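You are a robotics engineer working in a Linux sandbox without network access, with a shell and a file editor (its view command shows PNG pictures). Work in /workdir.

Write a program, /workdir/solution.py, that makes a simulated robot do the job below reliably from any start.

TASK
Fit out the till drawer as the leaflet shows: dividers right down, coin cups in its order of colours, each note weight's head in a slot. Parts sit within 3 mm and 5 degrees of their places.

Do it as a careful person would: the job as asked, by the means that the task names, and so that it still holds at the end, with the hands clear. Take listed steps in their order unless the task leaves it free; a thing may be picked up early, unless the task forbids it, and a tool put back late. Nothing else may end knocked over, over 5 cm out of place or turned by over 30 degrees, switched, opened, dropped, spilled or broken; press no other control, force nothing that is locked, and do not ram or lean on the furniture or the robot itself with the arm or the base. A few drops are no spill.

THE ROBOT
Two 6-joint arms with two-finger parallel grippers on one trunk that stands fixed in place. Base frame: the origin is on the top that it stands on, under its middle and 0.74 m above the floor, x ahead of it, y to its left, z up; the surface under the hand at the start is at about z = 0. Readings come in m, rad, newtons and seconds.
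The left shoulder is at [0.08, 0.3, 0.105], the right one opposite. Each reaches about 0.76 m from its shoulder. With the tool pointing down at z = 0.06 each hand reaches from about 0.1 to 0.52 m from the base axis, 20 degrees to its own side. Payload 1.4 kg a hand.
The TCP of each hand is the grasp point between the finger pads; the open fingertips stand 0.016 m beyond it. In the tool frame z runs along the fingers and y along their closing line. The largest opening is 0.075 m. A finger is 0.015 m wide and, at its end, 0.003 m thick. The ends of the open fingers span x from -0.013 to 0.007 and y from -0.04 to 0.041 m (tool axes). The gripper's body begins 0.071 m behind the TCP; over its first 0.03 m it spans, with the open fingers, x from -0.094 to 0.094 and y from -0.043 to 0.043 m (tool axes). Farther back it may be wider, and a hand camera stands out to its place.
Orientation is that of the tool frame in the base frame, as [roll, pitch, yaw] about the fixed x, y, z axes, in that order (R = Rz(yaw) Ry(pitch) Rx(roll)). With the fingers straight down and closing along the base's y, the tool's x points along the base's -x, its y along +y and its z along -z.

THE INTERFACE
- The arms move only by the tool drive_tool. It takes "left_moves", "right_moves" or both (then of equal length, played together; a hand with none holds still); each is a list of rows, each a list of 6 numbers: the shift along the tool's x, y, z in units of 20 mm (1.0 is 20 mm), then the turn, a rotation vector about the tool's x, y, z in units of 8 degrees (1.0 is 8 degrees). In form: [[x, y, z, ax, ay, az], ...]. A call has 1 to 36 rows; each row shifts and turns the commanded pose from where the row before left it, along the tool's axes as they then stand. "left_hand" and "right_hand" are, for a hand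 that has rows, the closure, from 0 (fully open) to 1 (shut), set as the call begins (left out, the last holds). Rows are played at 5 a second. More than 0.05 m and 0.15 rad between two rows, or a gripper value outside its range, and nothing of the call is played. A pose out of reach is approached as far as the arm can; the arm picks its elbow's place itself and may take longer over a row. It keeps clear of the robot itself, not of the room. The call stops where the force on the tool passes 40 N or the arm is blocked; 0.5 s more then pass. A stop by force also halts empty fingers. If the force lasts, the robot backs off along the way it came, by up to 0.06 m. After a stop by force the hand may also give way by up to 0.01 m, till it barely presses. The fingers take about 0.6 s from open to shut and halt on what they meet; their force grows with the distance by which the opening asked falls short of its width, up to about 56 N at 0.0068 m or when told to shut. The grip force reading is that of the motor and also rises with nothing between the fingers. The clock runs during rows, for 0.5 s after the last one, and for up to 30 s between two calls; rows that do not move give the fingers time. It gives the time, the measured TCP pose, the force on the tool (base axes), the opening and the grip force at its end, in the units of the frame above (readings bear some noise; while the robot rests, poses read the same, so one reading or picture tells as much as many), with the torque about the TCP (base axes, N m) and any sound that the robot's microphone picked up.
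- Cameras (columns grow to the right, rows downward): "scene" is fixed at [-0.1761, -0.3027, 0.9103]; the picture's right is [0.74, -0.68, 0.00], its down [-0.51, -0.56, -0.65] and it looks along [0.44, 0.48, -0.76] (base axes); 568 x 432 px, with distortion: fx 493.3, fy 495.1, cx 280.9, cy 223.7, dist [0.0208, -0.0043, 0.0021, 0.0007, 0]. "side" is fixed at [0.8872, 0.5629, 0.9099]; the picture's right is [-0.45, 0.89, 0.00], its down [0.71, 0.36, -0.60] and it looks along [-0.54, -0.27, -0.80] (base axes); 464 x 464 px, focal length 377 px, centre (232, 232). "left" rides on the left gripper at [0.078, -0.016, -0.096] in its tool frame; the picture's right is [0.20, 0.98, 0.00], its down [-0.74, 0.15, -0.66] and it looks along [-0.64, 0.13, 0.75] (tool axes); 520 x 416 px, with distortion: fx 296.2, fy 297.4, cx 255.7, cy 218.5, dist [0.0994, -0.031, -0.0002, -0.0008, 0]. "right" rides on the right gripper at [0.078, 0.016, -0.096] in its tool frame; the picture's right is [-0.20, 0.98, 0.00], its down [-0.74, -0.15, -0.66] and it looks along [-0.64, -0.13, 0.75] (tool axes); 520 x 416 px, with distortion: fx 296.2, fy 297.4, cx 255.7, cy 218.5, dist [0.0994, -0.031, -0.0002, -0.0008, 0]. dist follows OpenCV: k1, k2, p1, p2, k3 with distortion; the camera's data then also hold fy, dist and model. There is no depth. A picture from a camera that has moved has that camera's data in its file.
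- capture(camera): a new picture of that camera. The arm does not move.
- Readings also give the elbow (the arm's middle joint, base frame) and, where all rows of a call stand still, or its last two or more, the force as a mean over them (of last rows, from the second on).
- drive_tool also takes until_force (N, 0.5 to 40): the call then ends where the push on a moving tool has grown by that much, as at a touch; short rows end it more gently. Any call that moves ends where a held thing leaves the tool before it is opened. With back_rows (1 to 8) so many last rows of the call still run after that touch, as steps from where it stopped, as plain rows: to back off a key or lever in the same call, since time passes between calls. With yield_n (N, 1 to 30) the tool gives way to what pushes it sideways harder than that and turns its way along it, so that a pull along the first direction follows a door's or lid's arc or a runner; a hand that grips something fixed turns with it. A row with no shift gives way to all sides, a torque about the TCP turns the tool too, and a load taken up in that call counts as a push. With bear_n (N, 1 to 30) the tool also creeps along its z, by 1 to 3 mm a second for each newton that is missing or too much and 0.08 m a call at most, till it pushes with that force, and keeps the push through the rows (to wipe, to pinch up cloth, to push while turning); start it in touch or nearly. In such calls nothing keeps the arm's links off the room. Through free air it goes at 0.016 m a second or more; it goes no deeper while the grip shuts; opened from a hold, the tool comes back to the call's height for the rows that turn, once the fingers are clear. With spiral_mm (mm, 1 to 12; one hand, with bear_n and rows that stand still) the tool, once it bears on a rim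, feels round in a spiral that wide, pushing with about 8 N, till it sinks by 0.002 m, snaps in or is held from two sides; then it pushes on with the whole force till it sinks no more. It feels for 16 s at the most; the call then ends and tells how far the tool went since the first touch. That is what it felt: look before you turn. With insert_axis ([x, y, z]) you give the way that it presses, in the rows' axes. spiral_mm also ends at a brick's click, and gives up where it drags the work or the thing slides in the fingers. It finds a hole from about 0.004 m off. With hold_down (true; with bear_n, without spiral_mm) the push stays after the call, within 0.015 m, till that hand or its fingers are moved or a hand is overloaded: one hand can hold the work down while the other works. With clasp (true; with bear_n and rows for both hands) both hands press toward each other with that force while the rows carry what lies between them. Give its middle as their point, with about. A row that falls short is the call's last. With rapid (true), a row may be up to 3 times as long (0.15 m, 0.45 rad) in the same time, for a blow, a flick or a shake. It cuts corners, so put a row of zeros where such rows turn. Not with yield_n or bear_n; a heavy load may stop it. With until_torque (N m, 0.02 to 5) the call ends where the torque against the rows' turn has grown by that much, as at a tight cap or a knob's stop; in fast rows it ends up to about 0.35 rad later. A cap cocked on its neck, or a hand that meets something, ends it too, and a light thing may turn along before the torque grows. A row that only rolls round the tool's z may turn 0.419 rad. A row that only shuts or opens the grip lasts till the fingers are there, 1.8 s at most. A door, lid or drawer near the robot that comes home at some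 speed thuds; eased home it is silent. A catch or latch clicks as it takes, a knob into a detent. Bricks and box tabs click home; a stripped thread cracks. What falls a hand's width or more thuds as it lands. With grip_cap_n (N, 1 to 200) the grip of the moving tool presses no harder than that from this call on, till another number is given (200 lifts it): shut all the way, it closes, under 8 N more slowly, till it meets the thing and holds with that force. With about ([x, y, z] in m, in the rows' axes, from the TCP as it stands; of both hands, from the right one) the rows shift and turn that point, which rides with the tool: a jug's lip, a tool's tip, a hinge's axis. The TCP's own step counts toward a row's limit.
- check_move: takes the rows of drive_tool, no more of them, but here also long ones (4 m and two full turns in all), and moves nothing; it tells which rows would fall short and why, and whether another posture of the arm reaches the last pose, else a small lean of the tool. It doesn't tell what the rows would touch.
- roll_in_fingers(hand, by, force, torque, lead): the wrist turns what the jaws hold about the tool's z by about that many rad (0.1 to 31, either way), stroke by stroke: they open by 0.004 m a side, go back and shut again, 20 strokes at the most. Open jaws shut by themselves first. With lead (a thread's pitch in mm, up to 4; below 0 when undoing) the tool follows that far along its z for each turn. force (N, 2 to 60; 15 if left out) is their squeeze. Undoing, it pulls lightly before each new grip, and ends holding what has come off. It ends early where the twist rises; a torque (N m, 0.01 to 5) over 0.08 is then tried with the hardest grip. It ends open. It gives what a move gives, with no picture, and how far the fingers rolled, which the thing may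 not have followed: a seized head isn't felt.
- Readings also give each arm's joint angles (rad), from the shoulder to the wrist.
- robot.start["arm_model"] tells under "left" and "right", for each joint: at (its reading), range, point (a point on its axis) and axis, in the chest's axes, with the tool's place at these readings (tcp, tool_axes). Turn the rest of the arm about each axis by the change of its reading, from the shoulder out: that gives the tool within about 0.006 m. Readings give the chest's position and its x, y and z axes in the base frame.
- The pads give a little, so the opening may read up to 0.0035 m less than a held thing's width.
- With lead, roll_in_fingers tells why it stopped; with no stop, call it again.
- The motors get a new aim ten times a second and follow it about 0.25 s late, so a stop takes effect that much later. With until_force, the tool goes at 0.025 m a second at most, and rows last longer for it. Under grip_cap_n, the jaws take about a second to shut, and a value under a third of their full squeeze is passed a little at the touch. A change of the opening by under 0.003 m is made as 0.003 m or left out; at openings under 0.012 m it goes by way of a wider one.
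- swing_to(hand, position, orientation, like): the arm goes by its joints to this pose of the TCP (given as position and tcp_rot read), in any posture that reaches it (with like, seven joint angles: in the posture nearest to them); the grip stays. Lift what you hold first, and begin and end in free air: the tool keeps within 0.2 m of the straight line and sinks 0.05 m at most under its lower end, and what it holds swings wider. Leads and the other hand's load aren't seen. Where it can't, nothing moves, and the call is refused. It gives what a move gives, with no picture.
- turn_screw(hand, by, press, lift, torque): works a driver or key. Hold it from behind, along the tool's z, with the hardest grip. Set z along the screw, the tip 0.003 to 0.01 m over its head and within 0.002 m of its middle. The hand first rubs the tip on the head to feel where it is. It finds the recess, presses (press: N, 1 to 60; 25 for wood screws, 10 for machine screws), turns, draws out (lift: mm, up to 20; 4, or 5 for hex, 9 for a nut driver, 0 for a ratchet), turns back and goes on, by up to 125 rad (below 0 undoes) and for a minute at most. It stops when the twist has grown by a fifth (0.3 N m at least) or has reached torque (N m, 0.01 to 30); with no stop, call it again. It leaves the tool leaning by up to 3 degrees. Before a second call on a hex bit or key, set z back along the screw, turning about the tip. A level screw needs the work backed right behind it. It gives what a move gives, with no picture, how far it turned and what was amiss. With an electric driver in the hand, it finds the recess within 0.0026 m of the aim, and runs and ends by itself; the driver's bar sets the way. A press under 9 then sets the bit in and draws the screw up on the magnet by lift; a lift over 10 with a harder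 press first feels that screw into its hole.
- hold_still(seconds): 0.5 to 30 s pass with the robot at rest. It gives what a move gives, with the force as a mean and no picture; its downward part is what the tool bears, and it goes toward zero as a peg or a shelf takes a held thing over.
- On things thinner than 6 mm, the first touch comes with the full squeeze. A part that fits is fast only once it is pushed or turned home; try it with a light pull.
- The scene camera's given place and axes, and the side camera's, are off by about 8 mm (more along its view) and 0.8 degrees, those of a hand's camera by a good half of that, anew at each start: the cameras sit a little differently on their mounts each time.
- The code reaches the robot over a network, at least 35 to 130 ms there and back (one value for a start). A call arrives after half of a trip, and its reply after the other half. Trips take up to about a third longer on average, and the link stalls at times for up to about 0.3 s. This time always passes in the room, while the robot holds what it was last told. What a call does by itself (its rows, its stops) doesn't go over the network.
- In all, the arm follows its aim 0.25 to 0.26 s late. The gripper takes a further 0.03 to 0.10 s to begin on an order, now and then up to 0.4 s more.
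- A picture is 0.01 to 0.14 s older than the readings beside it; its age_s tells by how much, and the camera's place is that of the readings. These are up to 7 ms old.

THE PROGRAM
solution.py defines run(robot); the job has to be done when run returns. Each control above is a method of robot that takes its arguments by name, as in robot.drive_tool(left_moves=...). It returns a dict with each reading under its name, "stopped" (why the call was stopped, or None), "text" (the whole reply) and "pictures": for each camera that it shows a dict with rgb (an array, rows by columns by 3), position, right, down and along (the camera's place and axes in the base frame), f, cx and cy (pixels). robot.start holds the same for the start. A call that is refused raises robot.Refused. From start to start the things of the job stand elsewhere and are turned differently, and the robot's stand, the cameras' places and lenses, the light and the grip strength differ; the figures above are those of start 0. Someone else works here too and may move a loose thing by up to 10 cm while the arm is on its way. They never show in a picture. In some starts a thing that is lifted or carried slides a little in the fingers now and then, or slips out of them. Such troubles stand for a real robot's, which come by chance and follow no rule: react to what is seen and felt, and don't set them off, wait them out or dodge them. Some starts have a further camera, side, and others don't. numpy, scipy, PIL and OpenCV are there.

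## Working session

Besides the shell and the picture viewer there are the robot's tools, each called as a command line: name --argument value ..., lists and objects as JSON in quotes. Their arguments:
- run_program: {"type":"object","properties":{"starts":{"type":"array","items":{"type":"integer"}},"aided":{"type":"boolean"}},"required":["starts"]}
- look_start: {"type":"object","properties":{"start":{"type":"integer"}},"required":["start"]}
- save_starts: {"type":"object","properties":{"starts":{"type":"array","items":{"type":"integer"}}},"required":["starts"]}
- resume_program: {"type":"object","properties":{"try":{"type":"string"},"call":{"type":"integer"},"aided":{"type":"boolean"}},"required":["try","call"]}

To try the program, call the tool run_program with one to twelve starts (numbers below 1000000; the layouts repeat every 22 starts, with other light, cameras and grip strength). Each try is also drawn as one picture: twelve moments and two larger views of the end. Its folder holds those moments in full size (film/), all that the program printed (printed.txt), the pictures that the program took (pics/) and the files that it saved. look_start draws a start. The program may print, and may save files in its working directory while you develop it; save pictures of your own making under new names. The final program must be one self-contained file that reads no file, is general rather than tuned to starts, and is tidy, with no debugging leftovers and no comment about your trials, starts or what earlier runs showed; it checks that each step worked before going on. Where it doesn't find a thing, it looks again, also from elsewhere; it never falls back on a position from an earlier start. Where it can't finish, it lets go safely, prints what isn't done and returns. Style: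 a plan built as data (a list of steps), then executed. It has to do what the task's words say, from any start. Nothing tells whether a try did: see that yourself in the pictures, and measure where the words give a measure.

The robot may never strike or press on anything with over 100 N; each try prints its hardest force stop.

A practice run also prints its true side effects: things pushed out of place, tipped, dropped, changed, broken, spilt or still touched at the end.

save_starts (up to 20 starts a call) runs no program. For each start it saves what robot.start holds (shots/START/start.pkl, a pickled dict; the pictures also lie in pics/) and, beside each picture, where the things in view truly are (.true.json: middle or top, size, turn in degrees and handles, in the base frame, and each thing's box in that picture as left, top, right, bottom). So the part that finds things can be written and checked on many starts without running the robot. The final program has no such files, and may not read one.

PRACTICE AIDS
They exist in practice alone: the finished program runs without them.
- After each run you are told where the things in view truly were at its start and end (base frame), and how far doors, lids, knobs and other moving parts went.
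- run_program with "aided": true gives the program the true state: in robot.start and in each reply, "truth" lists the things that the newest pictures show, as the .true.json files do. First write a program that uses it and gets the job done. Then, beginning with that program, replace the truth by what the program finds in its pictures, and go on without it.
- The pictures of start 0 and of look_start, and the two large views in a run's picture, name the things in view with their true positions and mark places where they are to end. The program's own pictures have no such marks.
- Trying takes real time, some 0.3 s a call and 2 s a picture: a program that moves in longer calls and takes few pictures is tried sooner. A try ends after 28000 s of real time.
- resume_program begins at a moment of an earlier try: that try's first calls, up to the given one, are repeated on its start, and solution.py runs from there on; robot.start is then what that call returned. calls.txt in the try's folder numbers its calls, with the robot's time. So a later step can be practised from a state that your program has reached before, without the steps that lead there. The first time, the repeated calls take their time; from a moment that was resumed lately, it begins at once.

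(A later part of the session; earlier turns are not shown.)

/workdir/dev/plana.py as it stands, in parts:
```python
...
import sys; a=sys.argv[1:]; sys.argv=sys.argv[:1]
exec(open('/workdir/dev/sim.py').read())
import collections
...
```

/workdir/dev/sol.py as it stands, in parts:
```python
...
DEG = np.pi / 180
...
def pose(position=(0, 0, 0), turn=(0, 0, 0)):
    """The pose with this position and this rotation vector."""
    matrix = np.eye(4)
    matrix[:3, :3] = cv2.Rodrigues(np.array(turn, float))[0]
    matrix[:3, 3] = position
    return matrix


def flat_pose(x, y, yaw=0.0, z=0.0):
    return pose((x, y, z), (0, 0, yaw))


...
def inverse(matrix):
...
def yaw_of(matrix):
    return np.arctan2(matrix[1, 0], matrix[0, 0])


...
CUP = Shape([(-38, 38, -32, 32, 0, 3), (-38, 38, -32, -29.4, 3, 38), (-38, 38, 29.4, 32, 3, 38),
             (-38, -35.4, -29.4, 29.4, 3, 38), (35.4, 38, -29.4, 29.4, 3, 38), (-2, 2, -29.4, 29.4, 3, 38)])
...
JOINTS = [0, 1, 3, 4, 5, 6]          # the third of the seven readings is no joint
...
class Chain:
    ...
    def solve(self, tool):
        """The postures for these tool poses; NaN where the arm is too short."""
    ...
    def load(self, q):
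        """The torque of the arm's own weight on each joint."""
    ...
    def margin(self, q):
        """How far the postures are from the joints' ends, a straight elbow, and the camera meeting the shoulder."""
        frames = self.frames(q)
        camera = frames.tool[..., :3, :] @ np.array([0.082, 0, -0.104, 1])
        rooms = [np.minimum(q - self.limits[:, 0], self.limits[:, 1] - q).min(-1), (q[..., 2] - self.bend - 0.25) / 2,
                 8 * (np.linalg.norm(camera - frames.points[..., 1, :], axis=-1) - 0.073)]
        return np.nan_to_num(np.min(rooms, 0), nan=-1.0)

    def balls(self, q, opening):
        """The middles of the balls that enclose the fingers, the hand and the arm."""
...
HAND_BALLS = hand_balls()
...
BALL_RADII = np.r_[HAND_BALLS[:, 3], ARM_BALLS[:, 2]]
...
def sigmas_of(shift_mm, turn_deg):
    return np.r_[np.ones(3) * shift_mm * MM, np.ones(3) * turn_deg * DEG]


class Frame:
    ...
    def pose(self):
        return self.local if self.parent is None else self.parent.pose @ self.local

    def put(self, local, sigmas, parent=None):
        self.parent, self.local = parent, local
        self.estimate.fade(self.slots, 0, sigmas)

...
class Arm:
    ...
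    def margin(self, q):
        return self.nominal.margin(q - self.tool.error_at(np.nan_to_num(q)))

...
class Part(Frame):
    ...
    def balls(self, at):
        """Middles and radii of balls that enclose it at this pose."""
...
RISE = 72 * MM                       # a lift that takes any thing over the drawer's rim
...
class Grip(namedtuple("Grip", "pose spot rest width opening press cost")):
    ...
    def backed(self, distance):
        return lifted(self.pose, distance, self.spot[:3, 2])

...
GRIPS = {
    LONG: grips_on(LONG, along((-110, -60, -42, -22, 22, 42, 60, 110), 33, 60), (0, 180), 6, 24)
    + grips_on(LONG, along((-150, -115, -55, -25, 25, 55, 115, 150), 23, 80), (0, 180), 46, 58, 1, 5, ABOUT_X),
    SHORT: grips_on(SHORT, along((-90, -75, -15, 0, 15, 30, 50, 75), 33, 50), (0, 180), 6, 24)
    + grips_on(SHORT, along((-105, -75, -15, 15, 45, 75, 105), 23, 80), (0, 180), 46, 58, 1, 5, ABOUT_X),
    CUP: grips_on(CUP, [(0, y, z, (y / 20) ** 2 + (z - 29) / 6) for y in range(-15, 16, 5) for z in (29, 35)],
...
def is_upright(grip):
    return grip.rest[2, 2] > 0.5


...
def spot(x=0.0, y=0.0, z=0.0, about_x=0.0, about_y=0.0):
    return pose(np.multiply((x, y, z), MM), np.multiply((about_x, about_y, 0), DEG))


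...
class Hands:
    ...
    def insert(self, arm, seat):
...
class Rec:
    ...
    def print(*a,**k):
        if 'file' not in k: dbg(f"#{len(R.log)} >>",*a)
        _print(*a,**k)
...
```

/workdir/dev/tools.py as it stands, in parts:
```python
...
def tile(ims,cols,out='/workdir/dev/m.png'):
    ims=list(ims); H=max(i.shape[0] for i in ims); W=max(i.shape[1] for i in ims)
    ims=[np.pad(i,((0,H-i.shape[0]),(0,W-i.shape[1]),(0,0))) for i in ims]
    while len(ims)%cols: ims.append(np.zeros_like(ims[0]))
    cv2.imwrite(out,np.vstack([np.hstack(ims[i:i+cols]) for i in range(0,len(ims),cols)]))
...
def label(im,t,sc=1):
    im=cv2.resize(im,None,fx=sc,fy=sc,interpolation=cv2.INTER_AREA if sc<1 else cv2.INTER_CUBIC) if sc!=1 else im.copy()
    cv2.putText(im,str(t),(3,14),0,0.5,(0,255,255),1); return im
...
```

```bash
cd /workdir; export OMP_NUM_THREADS=1 OPENBLAS_NUM_THREADS=1; for f in runs/02[3-8]*/printed.txt; do grep -q "is fitted out" $f && echo $(( $(echo $f | sed 's/.*start\([0-9]*\).*/\1/') % 22 )); done | sort -n | uniq -c | tr '\n' ';'; echo; cat > /tmp/c13.py <<'EOF'
import sys,pickle; sys.path.insert(0,'/workdir/dev')
import sol; from sol import *
st,log=pickle.load(open('/workdir/runs/028_start13/log.pkl','rb'))
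class Rb: start=st; Refused=Exception
F=sol._Fitter(Rb()); room=F.room; room.surveyed=True; arm=room.arms['right']; ch=arm.nominal
print('base',ch.base)
def gaps(q,o):
    B=ch.balls(q,o); n=len(HAND_BALLS); D=np.linalg.norm(B[:n,None]-B[None,-7:],axis=-1)-BALL_RADII[:n,None]-BALL_RADII[-7:]
    i,j=np.unravel_index(D.argmin(),D.shape); return f'{D.min()*1e3:.0f} hand {np.round(HAND_BALLS[i]*[1e3,1e3,1e3,1e3,1])} at {np.round(B[i],3)} arm {j} {np.round(B[-7+j],3)}'
for i in (473,487,502,562):
    r=log[i]['reply']; q=np.array(r['right_joint angles'])[JOINTS]; print(i,gaps(q,r['right_opening']))
p=room.cups['blue']; p.put(flat_pose(.167,-.2727,-63*DEG),sigmas_of(1,1))
rows=[]
for g in GRIPS[CUP]:
    if not is_upright(g): continue
    qs=ch.solve(p.pose@[g.backed(h) for h in (0,.032,.05,RISE)]); m=ch.margin(qs)
    if m[:2].min()>0.0:
        rows.append((np.round(g.spot[:3,3]*1e3),round(yaw_of(g.spot)/DEG),round(np.arcsin((inverse(g.spot)@g.pose)[2,0])/DEG),np.round(m,2),np.round(qs[0],2),gaps(qs[0],g.opening)[:38],gaps(qs[2],g.opening)[:4]))
for r in rows: print(*r)
EOF
python /tmp/c13.py
```

```text
      2 0;      1 1;      1 2;      2 3;      2 4;      1 5;      1 6;      1 7;      1 9;      2 10;      1 11;      1 12;      1 14;      1 16;      1 17;      1 18;      1 19;      1 20;      1 21;
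base [ 0.0601 -0.3001  0.1051]
473 -4 hand [ -4.  13. -38.  15.   1.] at [ 0.133 -0.319  0.107] arm 5 [ 0.078 -0.309  0.105]
487 -3 hand [ -4.  13. -38.  15.   1.] at [ 0.134 -0.319  0.113] arm 5 [ 0.078 -0.309  0.105]
502 -4 hand [ -4.  13. -38.  15.   1.] at [ 0.133 -0.319  0.106] arm 5 [ 0.078 -0.309  0.105]
562 -2 hand [ -4.  13. -38.  15.   1.] at [ 0.134 -0.32   0.116] arm 5 [ 0.078 -0.309  0.105]
[  0. -15.  35.] 90 24 [0.05 0.17 0.09 0.  ] [ 0.35 -0.01  2.35  1.22  1.62 -0.11] -30 hand [  82.  -17. -104.   30.    0 -21 
[-6.  0. 24.] 0 -32 [ 0.11  0.11  0.05 -0.04] [ 0.79 -0.54  2.61  1.26  2.1   1.95] -31 hand [-12.  18. -72.  21.   1.] at -20 
[-6.  0. 24.] 0 -24 [0.33 0.2  0.12 0.04] [ 0.58 -0.63  2.62  1.2   1.99  1.69] -33 hand [-12.  18. -72.  21.   1.] at -20 
[-6.  0. 24.] 0 -16 [0.39 0.25 0.18 0.1 ] [ 0.35 -0.67  2.62  1.15  1.85  1.45] -33 hand [-12.  18. -72.  21.   1.] at -20 
[-6.  0. 24.] 0 -8 [0.41 0.28 0.21 0.13] [ 0.13 -0.64  2.62  1.12  1.7   1.23] -30 hand [-12.  18. -72.  21.   1.] at -18 
[-6.  0. 24.] 0 0 [0.38 0.29 0.22 0.13] [-0.05 -0.56  2.61  1.1   1.57  1.05] -25 hand [-12.  18. -72.  21.   1.] at -16 
[-6.  0. 24.] 0 8 [0.35 0.29 0.21 0.12] [-0.2  -0.45  2.59  1.09  1.46  0.89] -19 hand [-12.  18. -72.  21.   1.] at -14 
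[-6.  0. 24.] 0 16 [0.33 0.28 0.2  0.11] [-0.32 -0.31  2.56  1.1   1.37  0.76] -12 hand [-12.  18. -72.  21.   1.] at -11 
[-6.  0. 24.] 0 24 [0.31 0.27 0.18 0.09] [-0.4  -0.17  2.53  1.11  1.31  0.65] -4 hand [-12.  18. -72.  21.   1.] at  -9 h
[-6.  0. 24.] 0 32 [0.31 0.25 0.16 0.06] [-0.47 -0.01  2.49  1.13  1.25  0.56] 0 hand [ -4.  13. -38.  15.   1.] at [ -6 h
[-6.  0. 24.] 0 40 [0.31 0.22 0.14 0.04] [-0.51  0.15  2.45  1.16  1.21  0.47] 2 hand [ -1.   9. -22.  11.   1.] at [ -3 h
[-6.  0. 24.] 0 48 [0.33 0.2  0.11 0.02] [-0.55  0.3   2.4   1.19  1.17  0.39] 4 hand [ -1.   9. -22.  11.   1.] at [ -0 h
[-6.  0. 24.] 180 -24 [ 0.03  0.03  0.03 -0.04] [ 0.05 -0.53  2.58  1.27  1.19 -2.02] -31 hand [-44. -18. -72.  21.  -1.] at -16 
[-6.  0. 24.] 180 -16 [0.27 0.18 0.11 0.03] [ 0.26 -0.62  2.61  1.22  1.3  -1.79] -32 hand [-44. -18. -72.  21.  -1.] at -18 
[-6.  0. 24.] 180 -8 [0.36 0.23 0.16 0.07] [ 0.49 -0.66  2.63  1.17  1.43 -1.56] -31 hand [-44. -18. -72.  21.  -1.] at -19 
[-6.  0. 24.] 180 0 [0.39 0.25 0.18 0.1 ] [ 0.71 -0.64  2.64  1.14  1.57 -1.33] -31 hand [-12. -18. -72.  21.  -1.] at -20 
[-6.  0. 24.] 180 8 [0.41 0.26 0.19 0.1 ] [ 0.9  -0.56  2.64  1.12  1.7  -1.14] -31 hand [-12. -18. -72.  21.  -1.] at -20 
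[-6.  0. 24.] 180 16 [0.42 0.27 0.19 0.09] [ 1.06 -0.44  2.63  1.11  1.8  -0.96] -29 hand [-12. -18. -72.  21.  -1.] at -19 
[-6.  0. 24.] 180 24 [0.4  0.27 0.18 0.08] [ 1.18 -0.3   2.62  1.1   1.88 -0.82] -24 hand [-12. -18. -72.  21.  -1.] at -17 
[-6.  0. 24.] 180 32 [0.36 0.26 0.17 0.07] [ 1.27 -0.14  2.6   1.1   1.95 -0.69] -18 hand [-12. -18. -72.  21.  -1.] at -18 
[-6.  0. 24.] 180 40 [0.32 0.26 0.17 0.06] [ 1.34  0.03  2.57  1.11  2.   -0.58] -12 hand [ -4. -13. -38.  15.  -1.] at -18 
[-6.  0. 24.] 180 48 [0.29 0.25 0.16 0.05] [ 1.38  0.2   2.53  1.13  2.04 -0.48] -12 hand [ -4. -13. -38.  15.  -1.] at -17 
[ 6.  0. 24.] 0 -32 [0.23 0.16 0.09 0.  ] [ 0.69 -0.58  2.63  1.23  2.11  1.83] -32 hand [-12.  18. -72.  21.   1.] at -19 
[ 6.  0. 24.] 0 -24 [0.37 0.23 0.16 0.08] [ 0.47 -0.66  2.63  1.17  1.99  1.57] -32 hand [-12.  18. -72.  21.   1.] at -18 
[ 6.  0. 24.] 0 -16 [0.39 0.28 0.21 0.13] [ 0.24 -0.67  2.63  1.12  1.84  1.33] -30 hand [-12.  18. -72.  21.   1.] at -17 
[ 6.  0. 24.] 0 -8 [0.36 0.3  0.23 0.15] [ 0.04 -0.62  2.61  1.09  1.7   1.13] -25 hand [-12.  18. -72.  21.   1.] at -14 
[ 6.  0. 24.] 0 0 [0.33 0.31 0.24 0.15] [-0.13 -0.53  2.59  1.08  1.57  0.97] -19 hand [-12.  18. -72.  21.   1.] at -11 
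[ 6.  0. 24.] 0 8 [0.31 0.3  0.23 0.14] [-0.27 -0.41  2.56  1.08  1.47  0.83] -11 hand [-12.  18. -72.  21.   1.] at -8 h
[ 6.  0. 24.] 0 16 [0.3  0.29 0.21 0.11] [-0.37 -0.27  2.53  1.09  1.39  0.71] -3 hand [-12.  18. -72.  21.   1.] at  -5 h
[ 6.  0. 24.] 0 24 [0.3  0.27 0.19 0.09] [-0.45 -0.12  2.49  1.11  1.32  0.61] 5 hand [ -6.  15. -56.  18.   1.] at [ -2 h
[ 6.  0. 24.] 0 32 [0.31 0.24 0.16 0.06] [-0.5   0.03  2.45  1.14  1.27  0.52] 7 hand [ -1.   9. -22.  11.   1.] at [ 1 ha
[ 6.  0. 24.] 0 40 [0.33 0.21 0.13 0.03] [-0.55  0.18  2.4   1.17  1.23  0.44] 9 hand [ -1.   9. -22.  11.   1.] at [ 4 ha
[ 6.  0. 24.] 0 48 [0.32 0.18 0.1  0.  ] [-0.58  0.34  2.36  1.22  1.19  0.37] 11 hand [ -1.   9. -22.  11.   1.] at  7 ha
[ 6.  0. 24.] 180 -16 [0.16 0.16 0.1  0.01] [ 0.15 -0.59  2.6   1.23  1.31 -1.9 ] -32 hand [-44. -18. -72.  21.  -1.] at -16 
[ 6.  0. 24.] 180 -8 [0.35 0.22 0.15 0.06] [ 0.37 -0.65  2.62  1.18  1.43 -1.67] -33 hand [-44. -18. -72.  21.  -1.] at -18 
[ 6.  0. 24.] 180 0 [0.39 0.25 0.17 0.09] [ 0.6  -0.65  2.64  1.15  1.57 -1.44] -31 hand [-44. -18. -72.  21.  -1.] at -19 
[ 6.  0. 24.] 180 8 [0.4  0.26 0.19 0.1 ] [ 0.81 -0.59  2.65  1.13  1.7  -1.23] -29 hand [-12. -18. -72.  21.  -1.] at -20 
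[ 6.  0. 24.] 180 16 [0.4  0.27 0.19 0.09] [ 0.98 -0.49  2.65  1.11  1.81 -1.05] -29 hand [-12. -18. -72.  21.  -1.] at -20 
[ 6.  0. 24.] 180 24 [0.41 0.27 0.18 0.08] [ 1.11 -0.35  2.65  1.1   1.9  -0.89] -27 hand [-12. -18. -72.  21.  -1.] at -21 
[ 6.  0. 24.] 180 32 [0.39 0.27 0.18 0.07] [ 1.21 -0.18  2.63  1.09  1.97 -0.75] -22 hand [-12. -18. -72.  21.  -1.] at -20 
[ 6.  0. 24.] 180 40 [0.34 0.27 0.17 0.07] [ 1.29 -0.01  2.61  1.09  2.03 -0.62] -15 hand [-12. -18. -72.  21.  -1.] at -20 
[ 6.  0. 24.] 180 48 [0.3  0.26 0.17 0.06] [ 1.34  0.17  2.57  1.1   2.07 -0.51] -15 hand [ -6. -15. -56.  18.  -1.] at -20 
```

```bash
cd /workdir; export OMP_NUM_THREADS=1 OPENBLAS_NUM_THREADS=1; cat dev/tools.py; cat > dev/pics.py <<'EOF'
"""pics.py RUN idx...: raw pictures of a run"""
import sys; sys.path.insert(0,'/workdir/dev')
from tools import *
st,log=pickle.load(open(f'/workdir/runs/{sys.argv[1]}/log.pkl','rb')); ims=[]
for a in sys.argv[2:]:
    lo,hi=(a.split('-')*2)[:2]
    for i in range(int(lo),int(hi)+1):
        for c,p in log[i]['reply']['pictures'].items():
            ims.append(label(cv2.imdecode(p['rgb'],1)[...,::-1].copy(),i))
tile(ims,3)
EOF
python dev/pics.py 028_start5 649-655 757-772
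```

```text
import sys, pickle, glob, json, time
sys.path.insert(0,'/workdir/dev')
import numpy as np, cv2
np.set_printoptions(precision=3,suppress=True,linewidth=180)
def tile(ims,cols,out='/workdir/dev/m.png'):
    ims=list(ims); H=max(i.shape[0] for i in ims); W=max(i.shape[1] for i in ims)
    ims=[np.pad(i,((0,H-i.shape[0]),(0,W-i.shape[1]),(0,0))) for i in ims]
    while len(ims)%cols: ims.append(np.zeros_like(ims[0]))
    cv2.imwrite(out,np.vstack([np.hstack(ims[i:i+cols]) for i in range(0,len(ims),cols)]))
def start(s): return pickle.load(open(f'/workdir/shots/{s}/start.pkl','rb'))
def truth(s):
    out={}
    for f in glob.glob(f'/workdir/shots/{s}/pics/*.true.json'):
        for t in json.load(open(f))['things']: out[(t['name'],*t['centre'])]=t
    return list(out.values())
def load(run):
    st,log=pickle.load(open(f'/workdir/runs/{run}/log.pkl','rb'))
    for e in log:
        for p in e['reply']['pictures'].values(): p['rgb']=cv2.imdecode(p['rgb'],1)
    return st,log
def pics(log): return [(i,c,p) for i,e in enumerate(log) for c,p in e['reply']['pictures'].items()]
def label(im,t,sc=1):
    im=cv2.resize(im,None,fx=sc,fy=sc,interpolation=cv2.INTER_AREA if sc<1 else cv2.INTER_CUBIC) if sc!=1 else im.copy()
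    cv2.putText(im,str(t),(3,14),0,0.5,(0,255,255),1); return im
def draw(eyes,view,parts=None,sc=1.0,crop=None):
    import sol
    im=cv2.resize((view.image[:,:,::-1]*255).astype(np.uint8),None,fx=sc,fy=sc,interpolation=cv2.INTER_CUBIC)
    for p in parts or eyes.room.parts:
        if not p.known: continue
        L=sol.outline(view,p.shape,p.seen_from(view.camera),eyes.hider(view,p))
        for q,w in zip(L.pixels,L.inward): cv2.circle(im,tuple(np.round(((q+.5)*sc-.5)*8).astype(int)),5,(0,255,0) if w else (255,0,255),-1,cv2.LINE_AA,3)
    if crop: x,y,w,h=[int(c*sc) for c in crop]; im=im[y:y+h,x:x+w]
    return im
RUNS=['010_start46']+[f'011_start{s}' for s in (66,47,48,53,54,58,60,62,64,65)]
class End(BaseException): pass
class Replay:
    """feeds a recorded run's replies back"""
    class Refused(Exception): pass
    def __init__(s,run,upto=None): s.start,s.log=load(run); s.i=0; s.upto=upto or len(s.log)
    def __getattr__(s,name):
        def call(**k):
            if s.i>=s.upto: raise End
            e=s.log[s.i]; s.i+=1
            if e['call']!=name: print('diverged at',s.i,name,e['call']); raise End
            if e['reply'].get('refused'): raise s.Refused(e['reply']['refused'])
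            return e['reply']
        return call
```

View /workdir/dev/m.png

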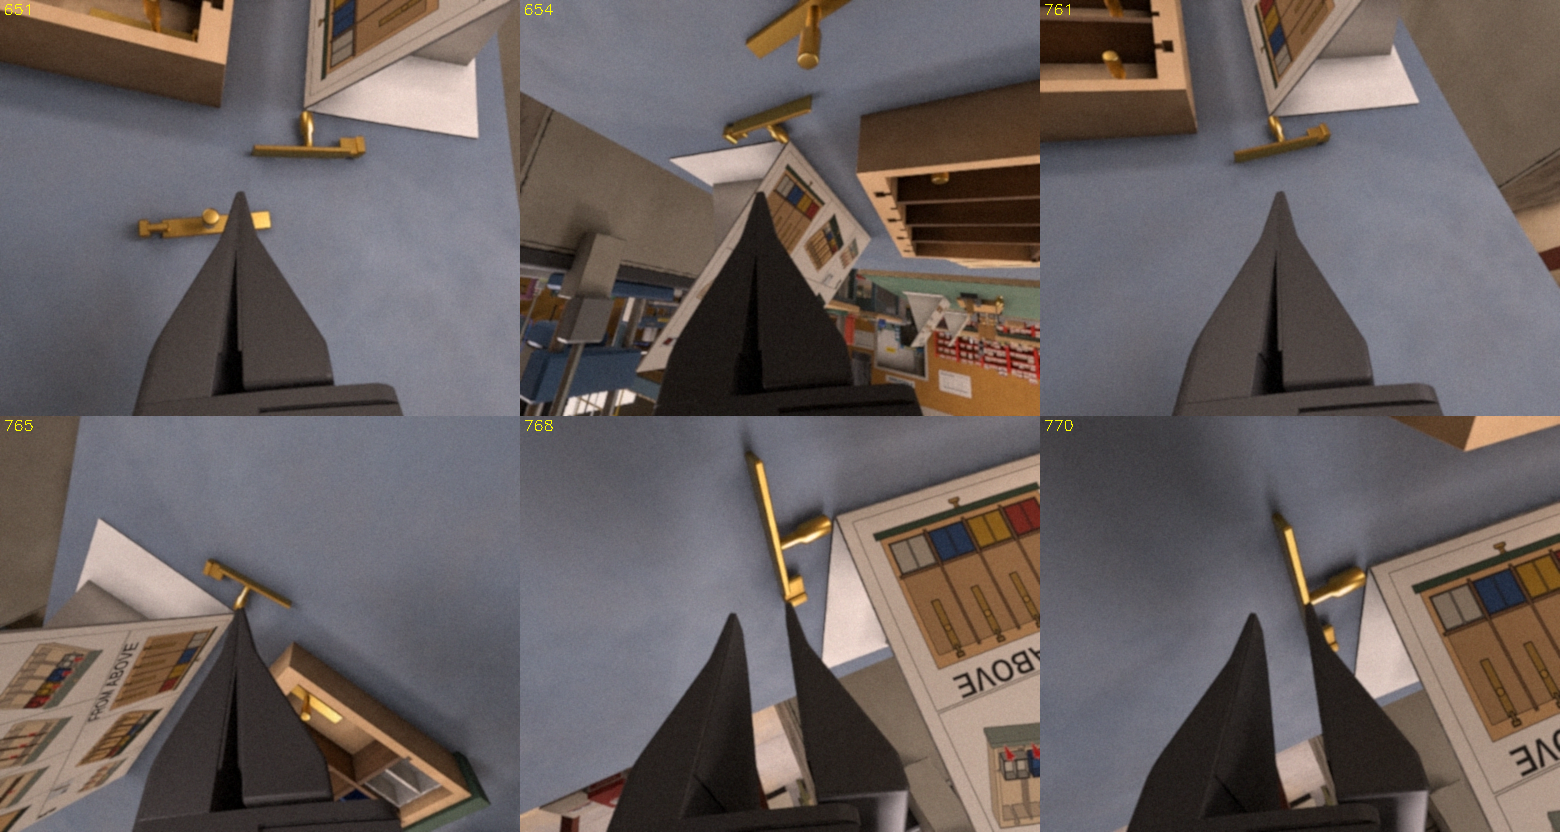

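```bash
cd /workdir; export OMP_NUM_THREADS=1 OPENBLAS_NUM_THREADS=1; python dev/pics.py 028_start16 200-222; cp dev/m.png /tmp/m16.png; python dev/pics.py 028_start5 152-172
```

```text
(no output)
```

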